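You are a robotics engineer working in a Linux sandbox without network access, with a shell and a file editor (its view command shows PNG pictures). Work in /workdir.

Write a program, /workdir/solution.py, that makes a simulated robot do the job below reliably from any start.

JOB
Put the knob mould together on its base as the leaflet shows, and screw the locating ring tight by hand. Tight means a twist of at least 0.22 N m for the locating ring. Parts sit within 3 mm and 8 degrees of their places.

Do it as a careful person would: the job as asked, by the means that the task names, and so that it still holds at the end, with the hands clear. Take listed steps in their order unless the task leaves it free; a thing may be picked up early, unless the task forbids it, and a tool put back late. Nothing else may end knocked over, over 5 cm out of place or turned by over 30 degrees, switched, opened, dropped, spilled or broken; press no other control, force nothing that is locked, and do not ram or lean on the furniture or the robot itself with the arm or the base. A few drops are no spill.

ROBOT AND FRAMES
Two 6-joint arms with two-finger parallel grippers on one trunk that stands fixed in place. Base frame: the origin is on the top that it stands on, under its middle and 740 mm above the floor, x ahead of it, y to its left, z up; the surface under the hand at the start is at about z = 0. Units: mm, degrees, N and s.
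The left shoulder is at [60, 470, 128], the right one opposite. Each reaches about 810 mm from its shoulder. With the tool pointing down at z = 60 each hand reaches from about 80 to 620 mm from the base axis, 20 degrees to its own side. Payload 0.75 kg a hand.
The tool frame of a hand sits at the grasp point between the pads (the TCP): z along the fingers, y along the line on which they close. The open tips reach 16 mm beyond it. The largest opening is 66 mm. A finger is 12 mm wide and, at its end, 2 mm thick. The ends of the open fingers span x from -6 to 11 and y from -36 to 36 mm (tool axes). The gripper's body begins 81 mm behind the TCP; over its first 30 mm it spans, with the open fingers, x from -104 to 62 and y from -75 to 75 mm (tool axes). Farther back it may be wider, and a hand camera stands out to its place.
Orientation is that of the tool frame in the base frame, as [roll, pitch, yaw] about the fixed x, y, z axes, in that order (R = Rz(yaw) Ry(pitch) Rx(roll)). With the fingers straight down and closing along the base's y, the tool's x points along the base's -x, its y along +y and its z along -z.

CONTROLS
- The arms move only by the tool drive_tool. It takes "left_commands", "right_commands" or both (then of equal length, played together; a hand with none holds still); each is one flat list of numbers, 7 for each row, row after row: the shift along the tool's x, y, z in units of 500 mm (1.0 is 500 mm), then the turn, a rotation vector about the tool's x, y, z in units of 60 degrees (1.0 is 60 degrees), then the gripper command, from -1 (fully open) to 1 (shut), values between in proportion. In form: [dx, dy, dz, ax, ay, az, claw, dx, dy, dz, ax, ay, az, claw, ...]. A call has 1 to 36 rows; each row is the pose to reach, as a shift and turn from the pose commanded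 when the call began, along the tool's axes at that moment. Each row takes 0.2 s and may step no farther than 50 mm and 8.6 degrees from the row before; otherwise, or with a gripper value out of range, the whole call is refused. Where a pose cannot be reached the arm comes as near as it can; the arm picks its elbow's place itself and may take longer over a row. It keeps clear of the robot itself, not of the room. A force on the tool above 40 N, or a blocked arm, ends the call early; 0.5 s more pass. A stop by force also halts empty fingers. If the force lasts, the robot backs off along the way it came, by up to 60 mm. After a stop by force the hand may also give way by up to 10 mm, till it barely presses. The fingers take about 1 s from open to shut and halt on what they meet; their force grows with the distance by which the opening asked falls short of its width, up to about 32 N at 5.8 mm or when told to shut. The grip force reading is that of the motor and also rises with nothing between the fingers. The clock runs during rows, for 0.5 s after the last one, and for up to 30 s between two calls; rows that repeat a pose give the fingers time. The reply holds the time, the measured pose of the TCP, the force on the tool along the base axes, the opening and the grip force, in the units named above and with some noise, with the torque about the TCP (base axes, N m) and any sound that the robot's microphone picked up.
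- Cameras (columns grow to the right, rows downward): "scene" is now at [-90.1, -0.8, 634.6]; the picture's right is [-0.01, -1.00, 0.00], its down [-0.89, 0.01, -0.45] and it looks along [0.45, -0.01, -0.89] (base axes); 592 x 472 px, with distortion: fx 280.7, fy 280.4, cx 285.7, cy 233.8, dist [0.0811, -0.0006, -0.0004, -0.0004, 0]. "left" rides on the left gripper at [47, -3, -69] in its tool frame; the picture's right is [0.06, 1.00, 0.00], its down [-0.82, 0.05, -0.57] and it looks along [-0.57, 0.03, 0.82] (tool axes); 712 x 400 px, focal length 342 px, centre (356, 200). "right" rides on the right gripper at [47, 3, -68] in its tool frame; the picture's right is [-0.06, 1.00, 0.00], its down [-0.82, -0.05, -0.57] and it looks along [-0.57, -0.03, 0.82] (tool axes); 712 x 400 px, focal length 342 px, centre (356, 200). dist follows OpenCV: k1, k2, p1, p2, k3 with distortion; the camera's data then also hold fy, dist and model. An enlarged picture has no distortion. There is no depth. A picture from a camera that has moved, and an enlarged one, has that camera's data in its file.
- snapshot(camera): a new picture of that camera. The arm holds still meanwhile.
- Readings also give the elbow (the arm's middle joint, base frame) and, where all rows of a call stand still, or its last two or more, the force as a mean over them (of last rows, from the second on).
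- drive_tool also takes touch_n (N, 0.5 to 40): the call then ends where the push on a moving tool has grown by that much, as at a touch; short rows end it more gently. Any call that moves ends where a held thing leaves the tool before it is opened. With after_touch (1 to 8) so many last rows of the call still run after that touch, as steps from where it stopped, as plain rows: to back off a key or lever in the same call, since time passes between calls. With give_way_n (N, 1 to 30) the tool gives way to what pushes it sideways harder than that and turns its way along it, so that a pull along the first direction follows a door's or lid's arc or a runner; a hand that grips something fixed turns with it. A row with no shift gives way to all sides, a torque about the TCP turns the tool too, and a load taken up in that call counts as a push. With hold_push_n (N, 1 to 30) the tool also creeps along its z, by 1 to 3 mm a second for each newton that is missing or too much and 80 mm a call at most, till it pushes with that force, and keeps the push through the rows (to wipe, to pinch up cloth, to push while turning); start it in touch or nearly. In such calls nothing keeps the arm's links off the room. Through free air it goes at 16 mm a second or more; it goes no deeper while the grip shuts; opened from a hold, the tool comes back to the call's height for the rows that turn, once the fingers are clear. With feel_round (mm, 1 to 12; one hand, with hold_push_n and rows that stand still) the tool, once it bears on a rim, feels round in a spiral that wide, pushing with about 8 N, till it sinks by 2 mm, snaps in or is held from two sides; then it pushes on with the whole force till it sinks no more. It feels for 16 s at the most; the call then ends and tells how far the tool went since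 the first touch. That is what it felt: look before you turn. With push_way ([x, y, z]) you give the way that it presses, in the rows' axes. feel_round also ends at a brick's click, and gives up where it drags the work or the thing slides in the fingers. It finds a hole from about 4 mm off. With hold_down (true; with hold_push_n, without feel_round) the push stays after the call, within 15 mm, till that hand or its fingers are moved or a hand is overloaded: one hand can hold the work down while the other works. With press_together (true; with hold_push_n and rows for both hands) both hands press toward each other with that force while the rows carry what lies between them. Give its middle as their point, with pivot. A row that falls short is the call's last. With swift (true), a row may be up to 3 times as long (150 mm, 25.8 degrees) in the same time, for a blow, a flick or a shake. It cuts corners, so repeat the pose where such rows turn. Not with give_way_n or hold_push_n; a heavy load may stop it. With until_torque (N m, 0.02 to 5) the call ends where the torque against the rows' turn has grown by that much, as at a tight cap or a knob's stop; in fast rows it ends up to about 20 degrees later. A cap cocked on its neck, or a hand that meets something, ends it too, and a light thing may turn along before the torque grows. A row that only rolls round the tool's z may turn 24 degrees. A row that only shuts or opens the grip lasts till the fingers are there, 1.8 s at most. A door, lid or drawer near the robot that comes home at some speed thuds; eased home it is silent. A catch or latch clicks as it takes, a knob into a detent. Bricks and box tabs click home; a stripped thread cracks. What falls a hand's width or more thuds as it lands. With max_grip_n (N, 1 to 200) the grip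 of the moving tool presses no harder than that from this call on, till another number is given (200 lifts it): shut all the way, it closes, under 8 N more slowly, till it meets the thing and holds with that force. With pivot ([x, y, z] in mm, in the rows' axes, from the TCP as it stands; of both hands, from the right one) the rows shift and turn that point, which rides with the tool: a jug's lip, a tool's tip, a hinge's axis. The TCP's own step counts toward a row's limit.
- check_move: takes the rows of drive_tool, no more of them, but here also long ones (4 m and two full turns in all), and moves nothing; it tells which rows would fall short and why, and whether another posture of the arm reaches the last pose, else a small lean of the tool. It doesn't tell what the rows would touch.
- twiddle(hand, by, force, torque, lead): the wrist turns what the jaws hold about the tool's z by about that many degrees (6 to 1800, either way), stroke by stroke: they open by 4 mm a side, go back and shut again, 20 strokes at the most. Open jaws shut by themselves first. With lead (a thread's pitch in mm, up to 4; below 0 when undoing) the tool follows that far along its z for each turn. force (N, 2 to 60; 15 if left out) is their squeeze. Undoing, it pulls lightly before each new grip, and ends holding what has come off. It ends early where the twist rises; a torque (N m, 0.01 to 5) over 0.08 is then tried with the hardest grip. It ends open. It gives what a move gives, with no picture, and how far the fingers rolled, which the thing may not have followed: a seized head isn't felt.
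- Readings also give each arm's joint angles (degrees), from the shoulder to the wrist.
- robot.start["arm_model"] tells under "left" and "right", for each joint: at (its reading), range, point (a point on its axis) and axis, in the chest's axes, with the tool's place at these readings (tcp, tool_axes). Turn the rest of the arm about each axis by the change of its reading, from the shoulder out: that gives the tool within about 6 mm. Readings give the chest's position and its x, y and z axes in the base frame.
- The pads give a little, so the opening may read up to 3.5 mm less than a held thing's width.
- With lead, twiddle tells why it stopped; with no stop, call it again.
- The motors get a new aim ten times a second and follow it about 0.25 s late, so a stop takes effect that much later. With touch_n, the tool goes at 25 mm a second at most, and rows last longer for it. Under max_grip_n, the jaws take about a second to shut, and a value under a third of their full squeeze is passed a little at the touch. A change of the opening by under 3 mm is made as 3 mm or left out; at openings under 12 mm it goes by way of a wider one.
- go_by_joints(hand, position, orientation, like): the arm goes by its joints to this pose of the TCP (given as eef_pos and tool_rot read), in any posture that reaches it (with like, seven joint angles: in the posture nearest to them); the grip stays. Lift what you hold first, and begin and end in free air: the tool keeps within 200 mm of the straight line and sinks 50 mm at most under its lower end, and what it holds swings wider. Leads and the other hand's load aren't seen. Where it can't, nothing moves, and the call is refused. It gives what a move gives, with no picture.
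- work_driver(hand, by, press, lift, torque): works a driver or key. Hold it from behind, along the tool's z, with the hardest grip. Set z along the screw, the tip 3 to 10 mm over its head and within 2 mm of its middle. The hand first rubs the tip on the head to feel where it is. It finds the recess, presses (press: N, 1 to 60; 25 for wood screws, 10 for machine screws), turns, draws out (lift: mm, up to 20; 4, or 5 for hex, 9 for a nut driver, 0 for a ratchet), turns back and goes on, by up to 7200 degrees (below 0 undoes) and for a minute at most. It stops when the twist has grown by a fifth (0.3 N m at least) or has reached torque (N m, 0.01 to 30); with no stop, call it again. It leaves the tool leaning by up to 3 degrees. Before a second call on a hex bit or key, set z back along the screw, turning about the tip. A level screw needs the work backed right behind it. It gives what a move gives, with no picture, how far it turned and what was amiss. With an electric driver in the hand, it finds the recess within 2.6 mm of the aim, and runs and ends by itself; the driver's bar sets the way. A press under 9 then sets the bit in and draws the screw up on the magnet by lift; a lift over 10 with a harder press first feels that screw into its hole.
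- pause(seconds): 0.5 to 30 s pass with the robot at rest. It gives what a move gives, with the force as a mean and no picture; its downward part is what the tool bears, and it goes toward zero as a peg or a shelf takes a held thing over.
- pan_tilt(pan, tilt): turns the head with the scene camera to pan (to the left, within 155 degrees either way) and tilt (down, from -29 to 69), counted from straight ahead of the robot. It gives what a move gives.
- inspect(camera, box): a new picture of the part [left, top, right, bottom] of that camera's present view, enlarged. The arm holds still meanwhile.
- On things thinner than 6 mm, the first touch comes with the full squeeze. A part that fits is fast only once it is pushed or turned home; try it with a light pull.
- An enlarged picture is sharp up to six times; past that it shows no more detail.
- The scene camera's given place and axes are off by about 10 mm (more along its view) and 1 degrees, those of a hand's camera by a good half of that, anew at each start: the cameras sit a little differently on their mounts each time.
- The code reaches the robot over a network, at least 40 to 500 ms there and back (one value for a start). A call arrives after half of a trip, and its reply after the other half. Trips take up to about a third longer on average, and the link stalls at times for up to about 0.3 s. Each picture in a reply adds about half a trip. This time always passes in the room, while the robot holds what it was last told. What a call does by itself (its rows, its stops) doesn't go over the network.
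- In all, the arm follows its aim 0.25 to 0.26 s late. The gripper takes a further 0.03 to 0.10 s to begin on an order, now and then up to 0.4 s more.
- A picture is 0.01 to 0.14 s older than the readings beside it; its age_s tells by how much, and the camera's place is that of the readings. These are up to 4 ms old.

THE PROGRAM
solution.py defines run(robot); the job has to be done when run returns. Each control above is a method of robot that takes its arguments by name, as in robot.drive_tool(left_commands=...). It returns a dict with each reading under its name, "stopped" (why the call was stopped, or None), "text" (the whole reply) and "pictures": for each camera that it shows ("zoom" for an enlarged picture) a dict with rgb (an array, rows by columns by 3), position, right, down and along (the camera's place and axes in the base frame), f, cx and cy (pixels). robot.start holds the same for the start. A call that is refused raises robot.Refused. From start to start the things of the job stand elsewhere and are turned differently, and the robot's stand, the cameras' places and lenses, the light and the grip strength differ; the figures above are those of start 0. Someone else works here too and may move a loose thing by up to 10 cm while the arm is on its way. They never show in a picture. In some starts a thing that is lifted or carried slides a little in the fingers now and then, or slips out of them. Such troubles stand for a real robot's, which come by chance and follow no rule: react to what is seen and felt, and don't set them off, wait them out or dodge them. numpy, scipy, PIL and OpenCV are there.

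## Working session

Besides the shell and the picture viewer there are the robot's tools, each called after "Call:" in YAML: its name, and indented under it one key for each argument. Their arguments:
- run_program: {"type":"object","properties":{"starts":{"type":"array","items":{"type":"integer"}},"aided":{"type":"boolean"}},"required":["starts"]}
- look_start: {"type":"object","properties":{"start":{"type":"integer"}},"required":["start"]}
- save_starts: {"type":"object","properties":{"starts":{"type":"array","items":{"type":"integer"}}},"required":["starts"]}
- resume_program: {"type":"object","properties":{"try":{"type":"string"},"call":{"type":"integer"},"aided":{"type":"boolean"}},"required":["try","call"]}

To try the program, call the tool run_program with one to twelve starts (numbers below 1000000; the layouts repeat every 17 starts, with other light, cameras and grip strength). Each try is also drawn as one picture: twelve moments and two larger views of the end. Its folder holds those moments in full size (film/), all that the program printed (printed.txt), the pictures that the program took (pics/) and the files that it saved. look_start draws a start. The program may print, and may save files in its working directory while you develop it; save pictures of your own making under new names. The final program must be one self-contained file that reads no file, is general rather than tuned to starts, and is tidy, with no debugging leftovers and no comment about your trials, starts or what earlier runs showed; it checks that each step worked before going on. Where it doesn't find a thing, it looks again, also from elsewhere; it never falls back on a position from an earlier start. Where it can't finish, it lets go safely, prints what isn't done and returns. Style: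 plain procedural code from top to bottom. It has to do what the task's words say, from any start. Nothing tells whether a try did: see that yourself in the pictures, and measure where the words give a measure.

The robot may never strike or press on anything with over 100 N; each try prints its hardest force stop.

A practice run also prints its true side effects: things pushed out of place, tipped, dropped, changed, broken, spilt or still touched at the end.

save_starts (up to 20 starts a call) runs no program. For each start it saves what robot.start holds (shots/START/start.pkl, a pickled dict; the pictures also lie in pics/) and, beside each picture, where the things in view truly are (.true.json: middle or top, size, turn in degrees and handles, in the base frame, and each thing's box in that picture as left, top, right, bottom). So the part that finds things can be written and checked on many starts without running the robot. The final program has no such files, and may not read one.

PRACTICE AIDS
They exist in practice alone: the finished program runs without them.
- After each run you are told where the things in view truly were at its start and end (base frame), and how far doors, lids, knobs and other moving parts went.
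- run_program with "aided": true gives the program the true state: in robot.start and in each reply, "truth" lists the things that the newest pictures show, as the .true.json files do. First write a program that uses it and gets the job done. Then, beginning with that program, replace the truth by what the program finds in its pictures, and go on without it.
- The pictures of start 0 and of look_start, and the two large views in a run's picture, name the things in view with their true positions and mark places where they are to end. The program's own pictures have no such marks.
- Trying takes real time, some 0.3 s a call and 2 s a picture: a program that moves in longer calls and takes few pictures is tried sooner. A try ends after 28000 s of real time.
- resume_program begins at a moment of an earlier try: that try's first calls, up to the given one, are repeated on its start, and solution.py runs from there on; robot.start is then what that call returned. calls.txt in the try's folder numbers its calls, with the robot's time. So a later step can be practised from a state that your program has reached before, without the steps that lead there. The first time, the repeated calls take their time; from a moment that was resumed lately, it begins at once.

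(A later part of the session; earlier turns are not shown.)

```bash
cd /workdir; cat src/b_fit.py src/f_see.py
```

```text
# ---------------------------------------------------------------- edge models and their fit to pictures

# An edge is a row of points [x, y, z, step to the next point, depth under the surface that it is seen in].

def segment(start, end):
    start, end = np.array(start, float), np.array(end, float)
    count = max(2, int(norm(end - start)))
    step = (end - start) / count
    return np.c_[start + np.outer(np.arange(1, count), step), np.tile(np.r_[step, 0], (count - 1, 1))]


def circle(x, y, z, radius, depth=0.0):
    count = int(2 * math.pi * radius) + 12
    angles = np.arange(count) * 2 * math.pi / count
    cos, sin, step, none = np.cos(angles), np.sin(angles), 2 * math.pi * radius / count, np.zeros(count)
    return np.c_[x + radius * cos, y + radius * sin, z + none, -step * sin, step * cos, none, depth + none]


def loop(x0, x1, y0, y1, z):
    corners = [(x0, y0, z), (x1, y0, z), (x1, y1, z), (x0, y1, z)]
    return list(zip(corners, corners[1:] + corners))


def shape(boxes=(), rods=(), rims=(), lines=(), cores=()):
    """Boxes (x0, x1, y0, y1, z0, z1) and upright rods (x, y, radius, z0, z1) show edges and hide what is
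    behind them. Rims (x, y, z, radius[, depth]) and lines only show; cores only hide."""
    lines = list(lines)
    for x0, x1, y0, y1, z0, z1 in boxes:
        lines += loop(x0, x1, y0, y1, z0) + loop(x0, x1, y0, y1, z1)
        lines += [((x, y, z0), (x, y, z1)) for x in (x0, x1) for y in (y0, y1)]
    return {'edges': np.vstack([circle(*rim) for rim in rims] + [segment(*line) for line in lines]), 'rods': rods,
            'solids': [box(*sides) for sides in boxes] + [post(*rod) for rod in rods] + list(cores)}


def outline(model, eye):
    edges = [model['edges']]
    for x, y, radius, z0, z1 in model['rods']:
        away = eye[:2] - (x, y)
        spread = math.acos(min(1.0, radius / max(norm(away), 1e-6)))
        for angle in (heading(away) + spread, heading(away) - spread):
            foot = (x + radius * math.cos(angle), y + radius * math.sin(angle))
            edges.append(segment((*foot, z0), (*foot, z1)))
    return np.vstack(edges)


def project(view, points):
    """Pixels of points that are given in the camera's frame."""
    return points[..., :2] / np.maximum(points[..., 2:], 1.0) * view['f'] + view['centre']


def rays(view, pixels):
    pixels = np.asarray(pixels, float)
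    flat = (pixels - view['centre']) / view['f']
    return np.concatenate([flat, np.ones(pixels.shape[:-1] + (1,))], -1)


def on_level(view, pixels, height):
    """Where the rays through these pixels meet a level plane."""
    way, eye = rays(view, pixels) @ view['camera'][:3, :3].T, view['camera'][:3, 3]
    return eye + way * (height - eye[2]) / np.minimum(way[..., 2:], -0.02)


def inside(view, pixels, margin=4):
    return ((pixels > margin) & (pixels < np.array(view['rgb'].shape[1::-1]) - 1 - margin)).all(-1)


def visible(view, camera, model, place, blockers):
    """The edge points of a model that a view shows, and the edges' normals in the picture."""
    relative = invert(camera) @ place
    edges = outline(model, invert(relative)[:3, 3])
    near = carry(relative, edges[:, :3])
    pixels = project(view, near)
    step = project(view, near + edges[:, 3:6] @ relative[:3, :3].T) - pixels
    length = np.linalg.norm(step, axis=1)
    keep = inside(view, pixels) & (near[:, 2] > 20) & (length * near[:, 2] > 0.15 * view['f'])
    keep &= np.diff(np.cumsum(np.minimum(length, 4) * keep) // 4, prepend=-1) > 0
    keep[keep] = view['clear'][tuple((pixels[keep, ::-1] // 4).astype(int).T)]
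    keep[keep] = ~hidden(blockers, camera[:3, 3], carry(place, edges[keep, :3] + edges[keep, 6:] * UP))
    return edges[keep, :3], step[keep, ::-1] * (1, -1) / length[keep, None]


def toned(view):
    return cv2.GaussianBlur(cv2.sqrt(np.float32(view['rgb']) + 4) * 8, (0, 0), 0.8)


def edge_field(view, blur):
    """The way across the edges near each pixel, as a vector with twice its angle."""
    image = toned(view)
    gx, gy = cv2.Sobel(image, -1, 1, 0) / 8, cv2.Sobel(image, -1, 0, 1) / 8
    field = np.dstack([(gx * gx - gy * gy).sum(2), 2 * (gx * gy).sum(2)])
    field /= (gx * gx + gy * gy).sum(2)[..., None] + 6
    return cv2.GaussianBlur(field, (0, 0), blur)


def nearest_edges(image, pixels, normals, reach):
    """How far along each normal the likeliest edge lies, and whether there is one."""
    steps = np.arange(-reach - 1.5, reach + 1.6, 0.5)
    profile = 0
    for side in (-1.5, 0, 1.5):
        line = (pixels + side * normals[:, ::-1] * (1, -1))[:, None] + steps[:, None] * normals[:, None]
        profile = profile + cv2.remap(image, line.astype(np.float32), None, cv2.INTER_CUBIC,
                                      borderMode=cv2.BORDER_REPLICATE) / 3
    slope, steps = np.linalg.norm(profile[:, 2:] - profile[:, :-2], axis=2), steps[2:-2]
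    before, here, after = slope[:, :-2], slope[:, 1:-1], slope[:, 2:]
    merit = ((here >= before) & (here > after) & (here > 1.8)) * np.minimum(here, 12) ** 0.7 \
        * np.exp(-(steps / reach) ** 2)
    best = np.arange(len(pixels)), merit.argmax(1)
    bend = np.minimum(before[best] - 2 * here[best] + after[best], -1e-6)
    return steps[best[1]] + 0.25 * (before[best] - after[best]) / bend, merit[best] > 0


def sightings(views, models, layout, x):
    """For each view and model: the pixels and normals of its visible edges, and how they move with x."""
    cameras, places = layout(x)
    nudged = [layout(x + 1e-3 * unit) for unit in np.eye(len(x))]
    solids = [solid for model, place in zip(models, places) for solid in placed(place, model['solids'])]
    found = []
    for i, view in enumerate(views):
        for j, model in enumerate(models):
            points, normals = visible(view, cameras[i], model, places[j], solids + view['blockers'])
            if len(points) > 2:
                pixels = project(view, carry(invert(cameras[i]) @ places[j], points))
                moved = [project(view, carry(invert(c[i]) @ p[j], points)) for c, p in nudged]
                depth = float(np.median(carry(invert(cameras[i]) @ places[j], points)[:, 2]))
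                found.append({'view': i, 'model': j, 'pixels': pixels, 'normals': normals,
                              'slopes': (np.array(moved) - pixels) / 1e-3, 'noise': 0.3 + 0.06 * view['f'] / depth})
    return found


def search(views, models, layout, x, free, tries=3000):
    """Vary the free entries of x widely, then ever less, for the most edges under the models' outlines."""
    random, x, free = np.random.default_rng(0), np.array(x, float), list(free)
    seen = [s for s in sightings(views, models, layout, x) if abs(s['slopes'][free]).max() > 0.05]
    if not seen:
        return x
    trials = np.vstack([np.zeros(len(free)), random.normal(size=(tries, len(free)))]).astype(np.float32)
    spread = max(np.median(np.linalg.norm(np.linalg.norm(s['slopes'][free], axis=0), axis=1)) for s in seen)
    for blur in (min(5.0, 1.5 + spread / 8), min(3.0, 1.2 + spread / 16), 1.3, 1.0):
        fields = {i: edge_field(views[i], blur) for i in {s['view'] for s in seen}}
        merit = -0.004 / blur * ((x[free] + trials) ** 2).sum(1)
        for s in seen:
            some = slice(None, None, 1 + len(s['pixels']) // 200)
            nx, ny = s['normals'][some].T
            pixels = s['pixels'][some] + np.tensordot(trials, s['slopes'][free][:, some], 1)
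            field = cv2.remap(fields[s['view']], pixels.astype(np.float32), None, cv2.INTER_LINEAR)
            share = math.sqrt(len(s['pixels'])) / sum(math.sqrt(len(t['pixels'])) for t in seen)
            merit += share * (field[..., 0] * (nx * nx - ny * ny) + field[..., 1] * 2 * nx * ny).mean(1)
        best = trials[np.argsort(-merit)[:25]]
        jitter = random.normal(size=(tries // 50, 25, len(free))) * random.uniform(0.1, 1, (tries // 50, 25, 1))
        sway = np.maximum(np.max([abs(s['slopes'][free]).mean(1).max(1) for s in seen], 0), 2 * blur)
        trials = np.vstack([best, (best + jitter * 1.5 * blur / sway).reshape(-1, len(free))]).astype(np.float32)
    x[free] += best[0]
    return x


def refine(views, models, layout, x, reaches=(4, 2.5, 1.5)):
    """Pull the models onto the nearest edges. layout(x) gives the poses of the cameras and of the models;
    x is expected to be about 0 +- 1. Returns x, its covariance and, per view and model, the edge points
    that were borne out and those that were looked for."""
    x, images = np.array(x, float), [toned(view) for view in views]
    weight, borne, sought = np.eye(len(x)), *np.zeros((2, len(views), len(models)))
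    for reach in reaches:
        seen = sightings(views, models, layout, x)
        for s in seen:
            s['gaps'], s['met'] = nearest_edges(images[s['view']], s['pixels'], s['normals'], reach + s['noise'])
            s['rows'] = (s['slopes'] * s['normals']).sum(2).T
        step = np.zeros(len(x))
        for _ in range(6):
            weight, pull = np.eye(len(x)), -x
            for s in seen:
                miss = (s['gaps'] - s['rows'] @ step) / max(s['noise'] * 1.5, reach * 0.4)
                trust = s['met'] / (1 + miss ** 2) ** 2 / s['noise'] ** 2 / max(1.0, len(miss) / 60)
                weight, pull = weight + (s['rows'].T * trust) @ s['rows'], pull + (s['rows'].T * trust) @ s['gaps']
                borne[s['view'], s['model']] = (s['met'] & (abs(miss) < 1.3)).sum()
                sought[s['view'], s['model']] = len(miss)
            step = np.linalg.solve(weight, pull)
        x += step
    return {'x': x, 'covariance': np.linalg.inv(weight), 'borne': borne, 'sought': sought,
            'support': borne.sum(0) / np.maximum(sought.sum(0), 12)}


# ---------------------------------------------------------------- taking pictures and calibrating the arms

def as_view(world, arm, picture):
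    other = other_arm(world, arm)
    view = {'arm': arm, 'rgb': picture['rgb'], 'f': picture['f'], 'read': arm['read'], 'width': arm['width'],
            'centre': np.array([picture['cx'], picture['cy']]) - 0.5,
            'blockers': arm_solids(other, other['q'], other['width']) + world['tall']}
    return place_view(view)


def place_view(view):
    """Work out where the camera stood, and which parts of its picture the robot left clear."""
    arm = view['arm']
    view['camera'] = forward(arm, view['read'] + joint_error(arm, view['read'])) @ arm['mount']
    rows, columns = np.mgrid[2:view['rgb'].shape[0] + 2:4, 2:view['rgb'].shape[1] + 2:4]
    ways = rays(view, np.c_[columns.ravel(), rows.ravel()])
    covered = hidden(placed(invert(arm['mount']), finger_solids(round(view['width']), 1.0)), np.zeros(3), ways * 200)
    view['clear'] = cv2.erode((~covered).reshape(rows.shape).astype(np.uint8), np.ones((3, 3))) > 0
    return view


def snap(world, arm, centre=None, span=None):
    """A picture of the hand's camera; with a centre and a span (mm), enlarged to show about that much."""
    if span is None:
        return as_view(world, arm, world['robot'].snapshot(camera=arm['name'])['pictures'][arm['name']])
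    whole = arm['lens']
    near = carry(invert(true_tool(arm) @ arm['mount']), centre)
    half = whole['size'] / 2 * np.clip(span * whole['f'] / max(near[2], 30) / whole['size'][1], 1 / 6, 0.9)
    middle = np.clip(project(whole, near), half, whole['size'] - half)
    reply = world['robot'].inspect(camera=arm['name'], box=[int(edge) for edge in (*middle - half, *middle + half)])
    return as_view(world, arm, reply['pictures']['zoom'])


def fit_mount(arm, views):
    """Find the camera's true place on the hand from the fingers, which stay dark in all pictures."""
    rgb = np.minimum(np.sort([view['rgb'] for view in views], 0)[-2], 110)
    view = {'rgb': rgb, 'f': views[0]['f'], 'centre': views[0]['centre'], 'clear': views[0]['clear'] | True,
            'blockers': []}
    models = [finger_model(views[0]['width'])]
    for scale, reaches in ((1, (12, 8, 4, 2)), (0.4, (4, 2)), (0.2, (4, 2, 1.5))):
        def layout(x):
            return [arm['mount'] @ from_vector(x * scale * np.array([6, 6, 7, 0.04, 0.04, 0.04]))], [np.eye(4)]
        fit = refine([view], models, layout, search([view], models, layout, np.zeros(6), range(6), tries=6000),
                     reaches=reaches)
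        arm['mount'] = layout(fit['x'])[0][0]
    if fit['support'][0] < 0.7:
        raise Trouble(f"the {arm['name']} camera does not show its fingers")


def swayed(camera, about, x, reach, angle):
    """A camera's pose, shifted and turned about a point by x times reach (mm) and angle."""
    return shift(*about) @ from_vector(x * np.repeat([reach, angle], 3)) @ shift(*-np.array(about)) @ camera


def fit_camera(view, models, places, reach, angle):
    """Correct a view's camera on things whose places are known."""
    def layout(x):
        return [swayed(view['camera'], places[0][:3, 3], x, reach, angle)], places
    x = search([view], models, layout, np.zeros(6), range(6), tries=4000 if reach > 3 else 1000)
    fit = refine([view], models, layout, x, (8, 4, 2.5, 1.5) if reach > 3 else (3, 2, 1.5))
    fit['camera'] = layout(fit['x'])[0][0]
    fit['spread'] = np.sqrt(np.diag(fit['covariance'])) * np.repeat([reach, angle], 3)
    return fit


def calibrate(world):
    """Find the joints' errors and the base's place from all sights of the base so far."""
    arms = list(world['arms'].values())
    start = world['base']['pose']

    def misses(x):
        for k, arm in enumerate(arms):
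            arm['offset'] = x[12 * k:12 * k + 6] * 2.5 * DEG
            arm['give'] = x[12 * k + 6:12 * k + 12] * DEG
        world['base']['pose'] = shift(*x[24:26] * 50) @ start @ turn(2, x[26] * 0.2)
        rows = [x]
        for sight in world['sights']:
            arm = sight['arm']
            camera = forward(arm, sight['read'] + joint_error(arm, sight['read'])) @ arm['mount']
            miss = to_vector(invert(world['base']['pose']) @ camera @ sight['base'])
            sight['miss'] = miss  #dev
            rows.append(miss / np.hypot(sight['spread'], np.repeat([0.6, 0.15 * DEG], 3)))
        return np.concatenate(rows)

    x = np.r_[np.concatenate([np.r_[arm['offset'] / 2.5, arm['give']] for arm in arms]) / DEG, 0, 0, 0]
    x = least_squares(misses, x, max_nfev=4).x
    misses(least_squares(misses, x, loss='soft_l1', f_scale=2, max_nfev=8).x)
    for arm in arms:
        arm['q'] = arm['read'] + joint_error(arm, arm['read'])


def note_sight(world, view, fit, base):
    world['sights'].append({'arm': view['arm'], 'read': view['read'], 'base': invert(fit['camera']) @ base,
                            'spread': fit['spread']})


# ---------------------------------------------------------------- finding things on the table

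CELL, CORNER, GRID = 2.0, np.array([-60.0, -680.0]), (390, 710)


def colours(view):
    """Per pixel: green over red, green over blue and brightness, in logarithms, less those of the table."""
    if 'colours' not in view:
        red, green, blue = np.log(cv2.GaussianBlur(view['rgb'].astype(np.float32), (0, 0), 0.8) + 8).transpose(2, 0, 1)
        tones = np.dstack([green - red, green - blue, (red + green + blue) / 3])
        table = tones[(tones[..., 0] > 0.2) & (tones[..., 1] > 0.05)]
        view['colours'] = np.float16(tones - (np.median(table[::7], 0) if len(table) > 2000 else (0.43, 0.25, 4.5)))
    return np.float32(view['colours'])


def from_above(view, image, height):
    """A view's image as it lies on a level plane, and which cells of that plane the view shows."""
    if 'table' not in view:
        rows, columns = np.indices(view['clear'].shape) * 4 + 2
        pixels = np.c_[columns.ravel(), rows.ravel()]
        points, eye = on_level(view, pixels, 10.0), view['camera'][:3, 3]
        shown = (carry(invert(view['camera']), points)[:, 2] < 2.3 * eye[2]) & view['clear'].ravel()
        shown[shown] = ~hidden(view['blockers'], eye, points[shown])
        view['table'] = cv2.resize(np.uint8(shown.reshape(rows.shape)), image.shape[1::-1])
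    lens = np.array([[view['f'], 0, view['centre'][0]], [0, view['f'], view['centre'][1]], [0, 0, 1]])
    cells = np.array([[0, CELL, CORNER[0]], [CELL, 0, CORNER[1]], [0, 0, height], [0, 0, 1]])
    flat, shown = (cv2.warpPerspective(np.float32(layer), lens @ invert(view['camera'])[:3] @ cells, GRID[::-1],
                                       flags=cv2.WARP_INVERSE_MAP | cv2.INTER_LINEAR) for layer in (image, view['table']))
    return flat, shown > 0.99


def table_map(views, height):
    """The table from above: how many views show each cell, in how many it is bare, and its colour if not."""
    shown, bare, colour = np.zeros(GRID), np.zeros(GRID), np.zeros(GRID + (3,))
    for view in views:
        tones, seen = from_above(view, colours(view), height)
        plain = np.hypot(tones[..., 0], tones[..., 1]) < 0.27
        shown += seen
        bare += seen & plain
        colour += tones * (seen & ~plain)[..., None]
    return shown, bare, colour / np.maximum(shown - bare, 1)[..., None]


def patches(mask, colour):
    """The connected patches of a mask of the table, each with its middle, size, turn and colour."""
    mask = cv2.morphologyEx(mask.astype(np.uint8), cv2.MORPH_OPEN, np.ones((2, 2)))
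    count, labels, stats, _ = cv2.connectedComponentsWithStats(mask)
    found = []
    for label in np.flatnonzero(stats[1:, 4] >= 12) + 1:
        cells = np.argwhere(labels == label)
        middle, size, angle = cv2.minAreaRect((cells * CELL + CORNER).astype(np.float32))
        found.append({'middle': np.array(middle), 'length': max(size) + CELL, 'width': min(size) + CELL,
                      'yaw': (angle + 90 * (size[1] > size[0])) * DEG, 'area': len(cells) * CELL ** 2,
                      'colour': np.median(colour[labels == label], 0), 'cells': cells * CELL + CORNER})
    return found


def matches(signal, pattern, yaws, count, apart):
    """The places on the table where a pattern of weighted rectangles (x0, x1, y0, y1) fits a signal best."""
    reach = int(max(math.hypot(max(-x0, x1), max(-y0, y1)) for (x0, x1, y0, y1), _ in pattern) / CELL) + 1
    across, along = np.mgrid[-reach:reach + 1, -reach:reach + 1] * CELL
    best, best_yaw = np.full(GRID, -9.0), np.zeros(GRID)
    for yaw in yaws:
        x, y = across * math.cos(yaw) + along * math.sin(yaw), along * math.cos(yaw) - across * math.sin(yaw)
        areas = [((x >= x0) & (x < x1) & (y >= y0) & (y < y1), weight) for (x0, x1, y0, y1), weight in pattern]
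        kernel = sum(area * weight / area.sum() for area, weight in areas)
        score = cv2.filter2D(np.float32(signal), -1, np.float32(kernel), borderType=cv2.BORDER_CONSTANT)
        best, best_yaw = np.maximum(best, score), np.where(score > best, yaw, best_yaw)
    found = []
    for _ in range(count):
        cell = np.unravel_index(best.argmax(), GRID)
        found.append((best[cell], shift(*np.array(cell) * CELL + CORNER) @ turn(2, best_yaw[cell])))
        cv2.circle(best, (int(cell[1]), int(cell[0])), int(apart / CELL), -9.0, -1)
    return found


def bare_round(view, camera, model, place):
    """The share of the table just round a model that a view shows to be bare."""
    corners = np.array(model['solids'])[:, 1, :, :2].reshape(-1, 2)
    (x0, y0), (x1, y1) = corners.min(0) - 6, corners.max(0) + 6
    points = carry(place, np.vstack([segment(*line) for line in loop(x0, x1, y0, y1, 0)])[::3, :3])
    pixels = project(view, carry(invert(camera), points[~hidden(placed(place, model['solids']), camera[:3, 3], points)]))
    columns, rows = pixels[inside(view, pixels)].astype(int).T
    tones = colours(view)[rows, columns][view['clear'][rows // 4, columns // 4]]
    return (np.hypot(tones[:, 0], tones[:, 1]) < 0.27).sum() / max(len(tones), 0.25 * len(points))


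def shows_base(view, fit, place):
    return fit['support'][0] > 0.55 and fit['borne'].sum() > 110 and bare_round(view, fit['camera'], BASE, place) > 0.8


def base_guesses(view):
    """Where a view has the base, going by its grey patches of about that size."""
    shown, bare, colour = table_map([view], 14.0)
    for patch in patches((shown > 0) & (bare == 0) & (abs(colour[..., 2]) < 0.8), colour):
        if 9000 < patch['area'] < 32000 and patch['length'] > 130 and 70 < patch['width'] < 140:
            missing = max(0.0, 100 - patch['length'] / 2) // 15 * 15
            for slip in {missing, -missing}:
                place = shift(*patch['middle']) @ turn(2, patch['yaw'] + math.pi / 2) @ shift(y=slip)
                fit = fit_camera(view, [BASE], [place], 9, 3 * DEG)
                fit = fit_camera(dict(view, camera=fit['camera']), [BASE], [place], 4, 2 * DEG)
                if shows_base(view, fit, place):
                    yield {'view': view, 'fit': fit, 'place': place,
                           'pose': view['camera'] @ invert(fit['camera']) @ place}


def find_base(world, views):
    """Find the base in pictures of arms that are not calibrated yet. Returns whether it was found."""
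    guesses = [guess for view in views for guess in base_guesses(view)]

    def near(one):
        return [other for other in guesses if norm(one['pose'][:3, 3] - other['pose'][:3, 3]) < 70]
    if not guesses:
        return False
    best = max(guesses, key=lambda one: sum(other['fit']['borne'].sum() for other in near(one)))
    yaw = (heading(best['pose'][:, 0]) + math.pi / 2) % math.pi - math.pi / 2
    world['base'] = {'pose': shift(*best['pose'][:2, 3]) @ turn(2, yaw)}
    for guess in near(best):
        flip = math.pi * (guess['pose'][:3, 0] @ world['base']['pose'][:3, 0] < 0)
        note_sight(world, guess['view'], guess['fit'], guess['place'] @ turn(2, flip))
    calibrate(world)
    return True


def sight_base(world, view):
    """Add a view of the bare base to the calibration, if it shows it."""
    place = world['base']['pose']
    known = sum(sight['arm'] is view['arm'] for sight in world['sights'])
    fit = {'camera': place_view(view)['camera']}
    for reach in (20, 8, 4)[min(known, 2):]:
        fit = fit_camera(dict(view, camera=fit['camera']), [BASE], [place], reach, min(reach / 4, 3) * DEG)
    if shows_base(view, fit, place):
        world['sights'] = [sight for sight in world['sights'] if sight['read'] is not view['read']]
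        note_sight(world, view, fit, place)
        calibrate(world)
```

```bash
cd /workdir; cat src/g_plan.py src/h_find.py
```

```text
# ---------------------------------------------------------------- free space

def robot_solids(arms):
    """The camera mast in the middle, and the foot of each arm."""
    for arm in arms.values():
        x, y, z = arm['shoulder']
        arm['foot'] = [post(x, y, 108, 0, 16), post(x, y, 76, 0, z + 35)]
    pole = hull([(x + a, b, z) for x, z in ((0, 110), (-90, 600)) for a in (-20, 20) for b in (-20, 20)])
    return [post(0, 0, 51, 0, 50), post(0, 0, 42, 50, 115), pole, box(-150, -30, -80, 80, 560, 720)]


def thing_solids(world, but=()):
    return [solid for thing in world['things'] if thing['state'] in ('loose', 'fitted') and not any(thing is b for b in but)
            for solid in placed(thing['pose'], thing['model']['solids'])]


def obstacles(world, but=None):
    return world['tall'] + thing_solids(world, [but]) + [foot for arm in world['arms'].values() for foot in arm['foot']]


def moving_solids(arm, q=None):
    """The arm and what it holds."""
    q = arm['q'] if q is None else q
    solids = arm_solids(arm, q, arm['width'])
    return solids + (placed(forward(arm, q) @ arm['grip'], arm['held']['model']['solids']) if arm['held'] else [])


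def surroundings(world, arm, but=()):
    other = other_arm(world, arm)
    grown = np.array(moving_solids(other) + world['tall'])
    grown[:, 0, :, 3] -= 4
    return np.array(list(grown) + other['foot'] + world['unknown'] + thing_solids(world, but))


def room(arm, solids, around):
    """The gap between an arm's solids and the things round it, the table and its own foot."""
    solids = np.array(solids)
    hand = np.delete(solids, (6, 7), 0)
    low, high = solids[:, 1, :, :3].min((0, 1)) - 60, solids[:, 1, :, :3].max((0, 1)) + 60
    near = (around[:, 1, :, :3].max(1) > low).all(1) & (around[:, 1, :, :3].min(1) < high).all(1)
    return min(clearance(solids, around[near]) if near.any() else 60, clearance(hand, arm['foot'] + [solids[7]]) + 10,
               hand[:, 1, :, 2].min() + 2)


def raised(arm, q, height, inward=0):
    """The joints with the hand at that height, drawn in or leant as far as its reach demands."""
    tool = forward(arm, q)
    out = np.r_[tool[:2, 3] - arm['shoulder'][:2], 0]
    out /= norm(out)
    for back, lean in ((0, 0), (0, 10), (30, 10), (60, 15), (-50, 0), (100, 20), (-100, 0), (150, 25)):
        place = np.r_[tool[:2, 3] - (back + inward) * out[:2], max(height, tool[2, 3])]
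        lifted = inverse(arm, shift(*place) @ from_vector(np.r_[0, 0, 0, np.cross(out, UP) * lean * DEG]) @ pose(tool[:3, :3]))
        if joint_room(lifted) > 0:
            return lifted
    return q


def route(world, arm, goal):
    """Waypoints that keep the arm clear of everything on its way to these joint values, or None."""
    start, around = arm['q'], surroundings(world, arm)
    ends = [room(arm, moving_solids(arm, q), around) for q in (start, goal)]
    ways = [[goal]]
    for inward, height in itertools.product((0, 70, 140), (130, 180, 250, 340)):
        ups = [raised(arm, start, height, inward), raised(arm, goal, height, inward)]
        ways += [[ups[0], goal], [ups[1], goal], ups + [goal]]
    for inward, height in itertools.product((0, 70), (130, 250, 340)):
        ways.append([raised(arm, start, height, inward), raised(arm, arm['home'], height), raised(arm, goal, height, inward), goal])
    for margin, way in itertools.product((35, 18, 8), ways):
        path = [q for a, b in zip([start] + way, way) for q in in_steps(arm, a, b, min(30, 1.5 * margin))]
        places = np.array([forward(arm, q)[:3, 3] for q in [start] + path])
        away = [np.linalg.norm(places - place, axis=1) * margin / 290 for place in places[[0, -1]]]
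        need = np.minimum(margin, np.minimum(ends[0] + away[0], ends[1] + away[1]) - 2)
        if all(room(arm, moving_solids(arm, path[k]), around) >= need[k + 1]
               for k in sorted(range(len(path)), key=lambda k: k % 4)):
            return way
    return None


def travel(world, arm, goal):
    way = route(world, arm, goal)
    if way is None:
        raise Trouble(f"no free way for the {arm['name']} arm")
    glide(world, arm, way)


def viewpoint(arm, target, azimuth, pitch, distance, row):
    """Joints that put a point into that row of the camera's picture, in the middle column."""
    axes = tool_axes(azimuth, pitch) @ arm['mount']
    ray = axes[:3, :3] @ rays(arm['lens'], (arm['lens']['centre'][0], row))
    return inverse(arm, pose(axes[:3, :3], target - ray / norm(ray) * distance) @ invert(arm['mount']))


def radial(arm, point):
    return heading(np.array(point[:2]) - arm['shoulder'][:2])


def go_look(world, arm, q):
    """Go to these joint values if there is room. Returns whether the arm went."""
    way = joint_room(q) > 0 and room(arm, moving_solids(arm, q), surroundings(world, arm)) > 25 and route(world, arm, q)
    if way and allowed(world, arm, way):
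        glide(world, arm, way)
        return True
    return False


def park(world, arm):
    if norm(arm['q'] - arm['home']) > 8 * DEG:
        travel(world, arm, arm['home'])
        go_home(world, arm)


# ---------------------------------------------------------------- the first look round

# Camera x, y (toward the arm's own side), azimuth and pitch.
SCAN = [(250, 300, 0, -15), (250, 200, 0, 3), (250, 200, 0, 20), (280, 140, 0, -10), (160, 150, 0, -15),
        (160, 260, -90, -10), (110, 250, -90, -15), (330, 300, -90, -10), (330, 280, 70, 0), (280, 480, 0, -15)]


def wake(robot):
    start = robot.start
    arms = {name: new_arm(start, name) for name in ('left', 'right')}
    world = {'robot': robot, 'arms': arms, 'sights': [], 'things': [], 'tall': robot_solids(arms),
             'unknown': [box(150, 600, -650, 650, 0, 72)]}
    take_readings(world, start)
    for name, arm in sorted(arms.items(), key=lambda item: -item[1]['side'] * true_tool(item[1])[1, 3]):
        arm['home'] = inverse(arm, shift(230, 360 * arm['side'], 310) @ tool_axes(-30 * DEG * arm['side'], 0))
        go_home(world, arm)
    return world


def scan(world, arm, poses):
    views = []
    for x, y, azimuth, pitch in poses:
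        q = inverse(arm, shift(x, y * arm['side'], 380) @ tool_axes(azimuth * arm['side'] * DEG, pitch * DEG) @ shift(-47, 0, 69))
        if joint_room(q) > 0:
            glide(world, arm, [q])
            views.append(snap(world, arm))
    glide(world, arm, [arm['home']])
    return views


def tall_things(world, views):
    """The leaflets, which slope back from a long straight foot, and the big things of the neighbours."""
    shown, bare, colour = table_map(views, 2.0)
    taken = (shown > 0) & (bare <= 0.25 * shown)
    signal = np.where(shown > 0, taken * 2.0 - 1, 0.3)
    pattern = [((0, 70, -210, 210), 0.5), ((-14, 0, -210, 210), -0.3), ((0, 40, 210, 240), -0.1), ((0, 40, -240, -210), -0.1)]
    solids = []
    for score, place in matches(signal, pattern, np.arange(-24, 25, 2) * DEG, 3, 380):
        if score > 0.55 and place[0, 3] > 300:
            solids += placed(place, [LEAFLET])
    cells = np.dstack([*(np.indices(GRID) * CELL + CORNER[:, None, None])])
    aside = (abs(cells[..., 1] - world['base']['pose'][1, 3]) > 570) & (cells[..., 0] > 185)
    for patch in patches(cv2.morphologyEx(np.uint8(taken & aside), cv2.MORPH_OPEN, np.ones((15, 15))), colour):
        (x0, y0), (x1, y1) = patch['cells'].min(0), patch['cells'].max(0)
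        if patch['area'] > 3000 and clearance([post(*patch['middle'], 2, 0, 5)], solids + world['tall']) > 0:
            solids.append(box(x0, x1, y0, y1, 0, 270))
    return solids


def calibration_views(world, arm):
    """Look at the base in postures like those of the work."""
    target = carry(world['base']['pose'], (0, 0, 20))
    for swing, pitch, distance, row in ((0, 10, 300, 200), (55, 5, 260, 130), (0, 35, 270, 170), (-55, 20, 260, 130),
                                        (90, -5, 240, 90), (25, -10, 230, 200), (-25, 45, 300, 120), (-90, 0, 240, 90)):
        q = viewpoint(arm, target, radial(arm, target) + swing * DEG * arm['side'], pitch * DEG, distance, row)
        if go_look(world, arm, q):
            view = snap(world, arm)
            sight_base(world, view)
            yield view
    park(world, arm)


def look_round(world):
    views = []
    for arm in world['arms'].values():
        own = scan(world, arm, SCAN)
        fit_mount(arm, own)
        views += [place_view(view) for view in own]
    if not find_base(world, views):
        raise Trouble('the base is not to be seen')
    world['base'].update(kind='base', model=BASE, state='fitted')
    world['things'].append(world['base'])
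    for view in views:
        sight_base(world, view)
    leaflets = tall_things(world, [place_view(view) for view in views])
    world['tall'] += leaflets
    for view in views:
        view['blockers'] += leaflets
    for arm in world['arms'].values():
        views += calibration_views(world, arm)
    return [place_view(view) for view in views]


def likeness_map(views, part):
    """How much each cell of the table has the colour of a part."""
    total, shown = np.zeros(GRID), np.zeros(GRID)
    for view in views:
        like = np.exp(-(((colours(view) - np.float32(part['colour'])) / np.float32(part['spread'])) ** 2).sum(2))
        flat, seen = from_above(view, like, part['top'][2])
        total, shown = total + flat * seen, shown + seen
    return total / np.maximum(shown, 1)


def candidates(world, views, kind):
    """Where the views show something with the colour and the size of a part, the likeliest first."""
    part = PARTS[kind]
    x, y = np.array(part['top'][:2]) / 2
    pattern = [((-x, x, -y, y), 1.0), ((x + 4, x + 14, -y, y), -0.3), ((-x - 14, -x - 4, -y, y), -0.3),
               ((-x, x, y + 4, y + 14), -0.3), ((-x, x, -y - 14, -y - 4), -0.3)]
    yaws = np.arange(0, 180, 4) * DEG if y > x else [0.0]
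    return [(score, place) for score, place in matches(likeness_map(views, part), pattern, yaws, 8, x + y / 2 + 8)
            if score > 0.12 and abs(place[1, 3] - world['base']['pose'][1, 3]) < 600
            and clearance(placed(place, [box(-x / 2, x / 2, -y / 2, y / 2, 2, 10)]), obstacles(world)) > 0]


def fit_alone(view, thing, frame, spread):
    """Fit a thing to one view; spread is how far it may have shifted and turned in that frame."""
    def layout(x):
        return [view['camera']], [frame @ from_vector(x * spread) @ invert(frame) @ thing['pose']]
    x = search([view], [thing['model']], layout, np.zeros(6), range(6))
    fit = refine([view], [thing['model']], layout, x, (6, 4, 2.5, 1.5))
    fit['pose'] = layout(fit['x'])[1][0]
    return fit


def aligned(view, fixed, thing):
    """A view with its camera corrected on things that are fixed, which that thing may partly hide."""
    rest = dict(view, camera=view['arm']['sway'] @ view['camera'],
                blockers=view['blockers'] + placed(thing['pose'], thing['model']['solids']))
    fit = fit_camera(rest, [other['model'] for other in fixed], [other['pose'] for other in fixed], 2.5, 0.6 * DEG)
    return dict(view, camera=fit['camera'])


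def fit_held(views, fixed, thing, frame, spread):
    """Measure how a held thing lies over fixed ones, from the holding hand's view and the watching hand's.
    Returns its pose, or None if the views do not bear it out."""
    models, places = [other['model'] for other in [thing] + fixed], [other['pose'] for other in fixed]
    sways = [views[0]['arm']['sway'], aligned(views[1], fixed, thing)['camera'] @ invert(views[1]['camera'])]

    def layout(x):
        moved = [swayed(sway, frame[:3, 3], x[6 * k + 6:6 * k + 12], 1.5, 0.4 * DEG) for k, sway in enumerate(sways)]
        place = moved[0] @ frame @ from_vector(x[:6] * spread) @ invert(frame) @ thing['pose']
        return [sway @ view['camera'] for sway, view in zip(moved, views)], [place] + places

    x = np.r_[fit_alone(views[0], thing, frame, spread)['x'], np.zeros(12)]
    fit = refine(views, models, layout, search(views, models, layout, x, [0, 2, 4, 6, 7, 8, 9, 10, 11]), (6, 4, 2.5, 1.5))
    cameras, poses = layout(fit['x'])
    show(views, cameras, models, poses, thing['kind'], fit)  #dev
    if fit['borne'][:, 0].sum() < 0.6 * max(fit['sought'][:, 0].sum(), 50) \
            or fit['borne'][1].sum() < 0.5 * max(fit['sought'][1].sum(), 100):
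        return None
    for view, camera in zip(views, cameras):
        view['arm']['sway'] = camera @ invert(view['camera'])
    return poses[0]


def lying(kind, point, yaw):
    """The pose of a round part on its side, with its middle over a point of what it lies on."""
    return shift(*point) @ turn(2, yaw) @ shift(z=PARTS[kind]['radius']) @ turn(1, math.pi / 2) @ shift(z=-PARTS[kind]['length'] / 2)


def middle(thing):
    return carry(thing['pose'], (0, 0, PARTS[thing['kind']]['top'][2] * 0.6))


def extent(thing):
    return max(PARTS[thing['kind']]['top']) + 10


def locate(world, view, thing, doubt):
    """Refine the pose of a loose thing from one view. Returns whether the view shows it."""
    view = dict(view, blockers=view['blockers'] + thing_solids(world, [thing]))
    spread = np.array([doubt, doubt, 1.5, 0.5 * DEG, 0.5 * DEG, doubt / 80 * (thing['kind'] not in ROUND or not upright(thing['pose']))])
    fit = fit_alone(view, thing, shift(*middle(thing)), spread)
    show([view], [view['camera']], [thing['model']], [fit['pose']], thing['kind'], fit)  #dev
    if fit['support'][0] < 0.62 or fit['borne'].sum() < 40:
        return False
    thing['pose'] = fit['pose']
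    return True


def look_at(world, point, span, distance=250, swings=(0, 35, -35, 70, -70)):
    """Enlarged views of a point, from one side after another."""
    for arm in sorted(world['arms'].values(), key=lambda arm: norm(point - arm['shoulder'])):
        for swing in swings:
            for pitch in (15, -5, 35, -22):
                q = viewpoint(arm, point, radial(arm, point) + swing * DEG, pitch * DEG, distance, 110)
                eye = (forward(arm, q) @ arm['mount'])[:3, 3]
                if joint_room(q) > 0 and not hidden(world['tall'] + arm['foot'], eye, point[None]).any():
                    park(world, other_arm(world, arm))
                    if go_look(world, arm, q):
                        yield snap(world, arm, point, span)
                        break


def examine(world, thing, doubt=7.0, looks=2):
    """Look closely at where a loose thing is thought to be. Returns whether it is there."""
    views = look_at(world, middle(thing), extent(thing) + 5 * doubt, 200 + extent(thing) / 2)
    return any(locate(world, view, thing, doubt) for view in itertools.islice(views, looks))


def new_thing(kind, place):
    return {'kind': kind, 'model': PARTS[kind]['model'], 'pose': place, 'state': 'loose'}


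def of_kind(world, kind, state=None):
    return [thing for thing in world['things'] if thing['kind'] == kind and state in (None, thing['state'])]


def find_parts(world, views, kind):
    for _, place in candidates(world, views, kind)[:4]:
        thing = new_thing(kind, place)
        if len(of_kind(world, kind)) < PARTS[kind]['count'] and examine(world, thing) \
                and all(norm(middle(thing) - middle(other)) > 12 for other in of_kind(world, kind)):
            world['things'].append(thing)


def find_rods(world, rack):
    """See which holes of the rack hold pins and which pillars."""
    for hole in RACK_HOLES[:2] + RACK_HOLES[:1:-1]:
        rods = [new_thing(kind, rack['pose'] @ hole) for kind in ('guide pillar', 'ejector pin')
                if len(of_kind(world, kind)) < PARTS[kind]['count']]
        for view in itertools.islice(look_at(world, carry(rack['pose'] @ hole, (0, 0, 42)), 65, 200), 2 * bool(rods)):
            found = next((thing for thing in rods if locate(world, view, thing, 1.5)), None)
            if found:
                world['things'].append(found)
                break


def find_again(world, thing):
    """Look round the place where a part was last."""
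    world['things'] = [other for other in world['things'] if other is not thing]
    views = list(itertools.islice(look_at(world, middle(thing) * (1, 1, 0), None, 340), 3))
    dump(views, thing)  #dev
    if 'colour' in PARTS[thing['kind']]:
        find_parts(world, views, thing['kind'])


def find_missing(world, kind):
    """Look over the whole table again."""
    views = []
    for arm in world['arms'].values():
        park(world, other_arm(world, arm))
        park(world, arm)
        views += scan(world, arm, SCAN)
    if 'colour' in PARTS[kind]:
        find_parts(world, views, kind)
    if not of_kind(world, kind, 'loose'):
        raise Trouble(f'no {kind} is to be seen')


def survey(world):
    views = look_round(world)
    for kind in PARTS:
        if 'colour' in PARTS[kind]:
            find_parts(world, views, kind)
    for rack in of_kind(world, 'rack'):
        find_rods(world, rack)
    world['unknown'] = []
```

```bash
cd /workdir; cat src/i_grip.py dev/job_main.py dev/hooks.py dev/build.py dev/lg.py dev/lib.py dev/t22.py
```

```text
# ---------------------------------------------------------------- choosing a grip

def grip_pose(kind, pitch, spin):
    """The tool in a part's frame: the part's axis runs between the pads, the fingertips stay at their height."""
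    cross = 2.5 + 4 * math.sin(pitch)
    height = PARTS[kind]['hold'][1] + max((10 - cross) * math.sin(pitch), (-4 - cross) * math.sin(pitch))
    return turn(2, spin) @ shift(z=height) @ tool_axes(0, pitch) @ shift(-cross, 0, -16)


def lying_grip(kind, place, pitch):
    """The same for a part that lies on its side; the fingertips reach a little past its axis."""
    tool = place @ grip_pose(kind, pitch, math.pi * (pitch < 0))
    tips = place[2, 3] - min(5.5, PARTS[kind]['radius'] - 0.6)
    return invert(place) @ shift(z=tips - carry(tool, [(-0.4, 0, 16), (9.4, 0, 16)])[:, 2].min()) @ tool


def spins(kind):
    return np.arange(0, 360, 15) * DEG if kind in ROUND else np.array([90, -90]) * DEG


def turnings(kind, place):
    """The poses in which an upright part looks just the same."""
    return [place @ turn(2, spin - spins(kind)[0]) for spin in spins(kind)]


def opening(kind):
    return min(66, PARTS[kind]['hold'][0] + 20)


def drawn_back(tool, gap):
    way = UP - tool[:3, 2]
    return shift(*way / norm(way) * gap) @ tool


def strain(q):
    """How awkward a posture is."""
    if joint_room(q) < 2 * DEG:
        return math.inf
    q = q / DEG
    return (q[3] / 60) ** 2 + (q[5] / 200) ** 2 + (max(0, 55 - q[2]) / 20) ** 2 + max(0, 1 - joint_room(q * DEG) / 0.2) ** 2


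def leeway(arm, tool, width, around):
    """The room round a hand that comes to this pose or leaves it. The fingers need less of it."""
    gaps = []
    for stop in (tool, drawn_back(tool, 20), drawn_back(tool, 45), shift(z=45) @ tool):
        q = inverse(arm, stop)
        solids = arm_solids(arm, q, width)
        gaps += [room(arm, solids[2:4] + solids[2:], around), clearance(solids[:2], around) + 8, joint_room(q) * 1000]
    return min(gaps)


def easiest(world, arm, thing, tools):
    """The cost and the number of the best of these tool poses on a part."""
    around, best = surroundings(world, arm, [thing]), (math.inf, 0)
    for cost, k in sorted((strain(inverse(arm, tool)), k) for k, tool in enumerate(tools)):
        if cost < best[0]:
            gap = leeway(arm, tools[k], opening(thing['kind']), around)
            best = min(best, (cost + np.interp(gap, (2, 9, 22), (6, 0.5, 0)) if gap > 2 else math.inf, k))
    return best


def grip_choices(kind, start, end):
    """Sets of grips that serve alike, each with its cost and the part's pose that it refers to."""
    if upright(start):
        for pitch in (20, 10, 0, 30, 40, 50, -10, -20, -30):
            yield ((pitch - 18) / 25) ** 2, start, [grip_pose(kind, pitch * DEG, spin) for spin in spins(kind)]
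    else:
        flipped = start @ shift(z=PARTS[kind]['length']) @ turn(0, math.pi)
        for place, pitch in itertools.product([start, flipped][:1 + (kind in REVERSIBLE)],
                                              (48, 54, 60, -50, -56) if upright(end) else (90, 75, 105)):
            yield 0.5 * (pitch < 0), place, [lying_grip(kind, place, pitch * DEG)]


def carry_plans(world, thing, start, ends, choices=None):
    """Ways to take a part from a pose to any one of some others."""
    plans, choices = [], choices or grip_choices(thing['kind'], start, ends[0])
    for arm, (cost, place, grips) in itertools.product(world['arms'].values(), choices):
        first, k = easiest(world, arm, thing, [place @ grip for grip in grips])
        last, j = easiest(world, arm, thing, [end @ grips[k] for end in ends]) if first < math.inf else (0, 0)
        if first + last < math.inf:
            plans.append({'cost': cost + first + 1.5 * last, 'arm': arm, 'thing': thing, 'start': place,
                          'grip': grips[k], 'end': ends[j]})
    return plans


def best_plan(world, plans, tries=12):
    """The cheapest plan for which the robot lets the arm go to both ends, or None."""
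    for plan in sorted(plans, key=lambda plan: plan['cost'])[:tries]:
        arm = plan['arm']
        stops = [inverse(arm, plan[stop] @ plan['grip']) for stop in ('start', 'end')]
        if all(allowed(world, arm, [raised(arm, q, 200), q]) for q in stops):
            return plan
    return None


def seat_plans(world, thing, start, seat):
    """A spring that was picked up lying is let go on its pin, where the leaning hand still has room."""
    early = 30 * (thing['kind'] == 'spring' and not upright(start))
    return carry_plans(world, thing, start, turnings(thing['kind'], seat @ shift(z=early)))


def free_spots(world, thing, count):
    """Bare places on the table, some way apart, near the part and the base."""
    base, here, around = world['base']['pose'], middle(thing), obstacles(world, thing)
    spots = []
    for spot in sorted((shift(x, y) for x in range(110, 440, 20) for y in range(-400, 401, 20)),
                       key=lambda spot: norm(spot[:3, 3] - here) + 1.5 * norm(spot[:3, 3] - base[:3, 3])):
        if len(spots) < count and all(norm(spot - other) > 70 for other in spots) \
                and clearance([post(*spot[:2, 3], extent(thing) / 2 + 30, 0, 30)], around) > 0:
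            spots.append(spot)
    return spots


def relay_plans(world, thing, seat):
    """Ways to put a part down where it can be taken better; their cost includes the way on from there."""
    kind, plans = thing['kind'], []
    if upright(thing['pose']):
        stops = [turnings(kind, spot) for spot in free_spots(world, thing, 12)]
    else:
        stops = [[lying(kind, spot[:3, 3], yaw * DEG)] for spot in free_spots(world, thing, 5) for yaw in range(0, 360, 30)]
    for ends in stops:
        onward = min((plan['cost'] for plan in seat_plans(world, thing, ends[0], seat)), default=math.inf)
        if onward < 8:
            plans += [dict(plan, cost=plan['cost'] + onward + 0.5) for plan in carry_plans(world, thing, thing['pose'], ends)]
    return plans


def drag_plan(world, thing, seat):
    """A way to take a plate near one end and draw it over the table to where there is room for the hand."""
    kind, start, around = thing['kind'], thing['pose'], obstacles(world, thing)
    choices = [(abs(pitch - 10) / 60 + abs(share), start,
                [shift(y=share * PARTS[kind]['top'][1]) @ grip_pose(kind, pitch * DEG, spin)])
               for share in (0.25, -0.25, 0.37, -0.37) for pitch in range(-40, 50, 10) for spin in spins(kind)]
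    for distance, angle in itertools.product((50, 80, 110, 150), np.arange(0, 360, 30) * DEG):
        way = [shift(gone * math.cos(angle), gone * math.sin(angle)) @ start for gone in range(0, distance + 1, 10)]
        gaps = [clearance(placed(place, thing['model']['solids']), around) for place in way]
        if min(gaps[1:]) > min(gaps[0] - 1, 8) and way[-1][0, 3] > 60 \
                and best_plan(world, [plan for plan in seat_plans(world, thing, way[-1], seat) if plan['cost'] < 3], 2):
            return best_plan(world, carry_plans(world, thing, start, way[-1:], choices), len(choices))
    return None
def run(robot):
    np.set_printoptions(precision=2,suppress=True,linewidth=170)
    sys.stdout=open('out.txt','w',buffering=1)
    first=0
    if robot.start['clock']>1:
        first,world=pickle.load(open(open('/workdir/dev/resume.txt').read().strip(),'rb'));world['robot']=robot
        for t in world['things'][1:]: t['model']=PARTS[t['kind']]['model']
    else:
        world=wake(robot);survey(world)
        print('found',len(world['things'])-1)
    try:
        for k,row in enumerate(STEPS):
            if k<first: continue
            STEP[0]=k;checkpoint(world,'step');print('STEP',k,row[0],round(world['clock']),'fit',SHOWN[0]+1)
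            do_step(world,new_step(world,*row))
        STEP[0]=13;checkpoint(world,'step')
        screw_tight(world,of_kind(world,'locating ring')[0])
        clear_hands(world)
        print('DONE')
    except Exception as e: traceback.print_exc(file=sys.stdout);print('FAILED',e)
    print('cpu',round(time.process_time()),'mem',resource.getrusage(0).ru_maxrss//1000)
def overlay(view,camera,models,places,blockers=(),k=1,im=None):
    if im is None: im=cv2.resize(view['rgb'],None,fx=k,fy=k,interpolation=cv2.INTER_CUBIC)
    solids=list(blockers)+[s for m,p in zip(models,places) for s in placed(p,m['solids'])]
    for n,(m,p) in enumerate(zip(models,places)):
        pts,_=visible(view,camera,m,p,solids)
        for u,v in project(view,carry(invert(camera)@p,pts)):
            cv2.circle(im,(int(((u+.5)*k-.5)*16),int(((v+.5)*k-.5)*16)),10,[(255,0,255),(0,255,255),(255,255,0)][n%3],-1,cv2.LINE_AA,4)
    return im

SHOWN=[0]
def show(views,cameras,models,places,label,fit):
    SHOWN[0]+=1
    ims=[overlay(v,c,models,places,v['blockers']) for v,c in zip(views,cameras)]
    cv2.putText(ims[0],f"{SHOWN[0]} {label} {fit['support'].round(2)}",(5,18),cv2.FONT_HERSHEY_SIMPLEX,0.55,(255,255,0),1,cv2.LINE_AA)
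    cv2.imwrite(f'fit{SHOWN[0]:03d}.jpg',np.hstack(ims)[:,:,::-1],[1,88])
    if fit["support"][0]<0.7: print(f"  fit{SHOWN[0]:03d} {label} sup {fit['support'].round(2)} n {fit['borne'][:,0].astype(int)} x {fit['x'][:6].round(1)}")
LOG=[]
VERBOSE=0
def odd(reply):
    for l in reply['text'].split('\n'):
        if not l.startswith(('clock','left_','right_','chest','head pan','stops so far','left joints allow','right joints allow')): print('   >>',l[:260])
import pickle,time,os,resource,traceback,sys
STEP=[0];DUMPS=[0]
def checkpoint(world,tag):
    name=f"w_{STEP[0]:02d}_{tag}_{world['clock']:.0f}.pkl"
    pickle.dump((STEP[0],{k:v for k,v in world.items() if k!='robot'}),open(name,'wb'))
    if tag!='step': print('   checkpoint',name)
def dump(views,thing):
    DUMPS[0]+=1
    pickle.dump((views,thing),open(f'views{DUMPS[0]}.pkl','wb'))
    if views: cv2.imwrite(f'views{DUMPS[0]}.jpg',np.hstack([v['rgb'] for v in views[:2]])[:,:,::-1]);print('   dumped',DUMPS[0],thing['pose'][:3,3])
import glob,sys,os
root=os.path.dirname(os.path.dirname(os.path.abspath(__file__)))
def text(final=False,skip=()):
    out=''
    for f in sorted(glob.glob(root+'/src/*.py')):
        if os.path.basename(f) in skip: continue
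        for l in open(f):
            if final and l.rstrip().endswith('#dev'): continue
            out+=l
    return out
if __name__=='__main__':
    final='final' in sys.argv
    t=text(final)
    if not final: t+='\n'+open(root+'/dev/hooks.py').read()
    for a in sys.argv[1:]:
        if a.endswith('.py'): t+='\n'+open(a).read()
    compile(t,'solution.py','exec');open(root+'/solution.py','w').write(t);print(t.count('\n'),'lines')
import sys,re
# usage: lg.py run_dir from_step to_step [all]
d,a,b=sys.argv[1],int(sys.argv[2]),int(sys.argv[3]);full=len(sys.argv)>4;k=-1;na=0;low=[]
def flush():
    global na,low
    if na: print(f'  ({na} not allowed)');na=0
    if low: print('  low',' '.join(low));low=[]
for l in open(f'/workdir/runs/{d}/out.txt'):
    l=re.sub(r'(?<=\S) +',' ',l.rstrip()).replace('[ ','[').replace('. ',' ').replace('.]',']')
    if l.startswith('STEP'): k=int(l.split()[1])
    if not a<=k<=b: continue
    if l.startswith('NOT ALLOWED'): na+=1;continue
    if l.startswith('  lower'):
        if full: m=re.match(r'  lower (\S+) \[(\S+) (\S+) (\S+).*\] (\S+)',l);low.append(f'{m[1]}:({m[2]},{m[3]},{m[4]}){m[5]}N')
        continue
    if l.startswith(('  miss','  fit')) and not full: continue
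    if l.startswith(('    ','Traceback','During')) or 'checkpoint' in l or not l: continue
    if l.startswith('  File'): l='  at '+' '.join(l.split()[3:])
    flush();print(l[:150] if not l.startswith('  SEAT') else l[:l.index(']')+1]+' '+str(max(eval(l[l.index(']')+1:l.rindex(']')+1].strip()))))
flush()
import os,sys,glob,pickle,time
os.environ['OPENBLAS_NUM_THREADS']='1'
_root=os.path.dirname(os.path.dirname(os.path.abspath(__file__)))
for _f in sorted(glob.glob(_root+'/src/*.py')): exec(compile(open(_f).read(),_f,'exec'))
exec(open(_root+'/dev/hooks.py').read())
from mont import mont
np.set_printoptions(precision=2,suppress=True,linewidth=170)
def scanlog(s): return pickle.load(open(glob.glob(f'{_root}/runs/01[01]_start{s}/log.pkl')[0],'rb'))
def scanworld(s):
    L=scanlog(s);world={'arms':{n:new_arm(L[0],n) for n in('left','right')},'sights':[]};views=[]
    for d in L[1:]:
        take_readings(world,d['reply']);views.append(as_view(world,world['arms'][d['side']],d['pic']))
    for arm in world['arms'].values(): fit_mount(arm,[v for v in views if v['arm'] is arm])
    for v in views: place_view(v)
    return world,views
from lib import *
from layouts import L
N={'ej':'ejector plate','core':'core plate','cav':'cavity plate','spring':'spring','insert':'core insert','bush':'sprue bush','ring':'locating ring'}
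def load(s):
    world=pickle.load(open(f'{os.path.dirname(os.path.abspath(__file__))}/worlds/w{s}.pkl','rb'))
    world['base']['pose']=shift(*L[s]['base']);r=shift(65,-265)@world['base']['pose'];of_kind(world,'rack')[0]['pose']=r
    for t,h in zip(of_kind(world,'guide pillar')+of_kind(world,'ejector pin'),RACK_HOLES[:2]+RACK_HOLES[3:]): t['pose']=r@h
    for k,kind in N.items():
        ps=L[s].get(k,[]);ps=[ps] if isinstance(ps,tuple) else ps
        for p in ps:
            t=min(of_kind(world,kind),key=lambda t:norm(t['pose'][:2,3]-p[:2]));t['pose']=shift(*p[:2])@turn(2,(p[2]+90)*DEG if len(p)>2 else 0)
    for t in world['things'][1:]: t['model']=PARTS[t['kind']]['model']
    world['tall']=robot_solids(world['arms'])+world['tall'][2:]
    return world
import lib
def fake(world,arm,w):
    t=forward(arm,w[-1]);c=carry(t,(0,0,-110))
    return clearance(placed(t,HAND[:2]),arm['foot'][1:])>12
lib.allowed=fake
if __name__=='__main__':
  for s in map(int,sys.argv[1:]):
    world=load(s);out=f'{s}: ';t0=time.time()
    for row in STEPS:
        step=new_step(world,*row);seat=step['seat'];kind=row[0]
        things=of_kind(world,kind,'loose');thing=things[0]
        p=best_plan(world,[p for t in things for p in seat_plans(world,t,t['pose'],seat)]);bar=p['cost'] if p else math.inf
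        def d(p): return f"{p['arm']['name'][0]}{math.degrees(math.acos(-p['grip'][2,2])):.0f}:{p['cost']:.1f}" if p else 'NONE'
        if p: thing=p['thing']
        if bar>2: out+=f"{kind} {d(p)} "
        if bar>3:
            r=best_plan(world,[p for t in things for p in relay_plans(world,t,seat) if p['cost']<bar]);out+=f"[relay {d(r)} {r and r['end'][:2,3]}] "
            if kind not in ROUND: r=drag_plan(world,thing,seat);out+=f"[drag {d(r)} {r and (r['end']-r['start'])[:2,3]}] "
        thing['pose']=seat;thing['state']='fitted'
    print(out,round(time.time()-t0))
```

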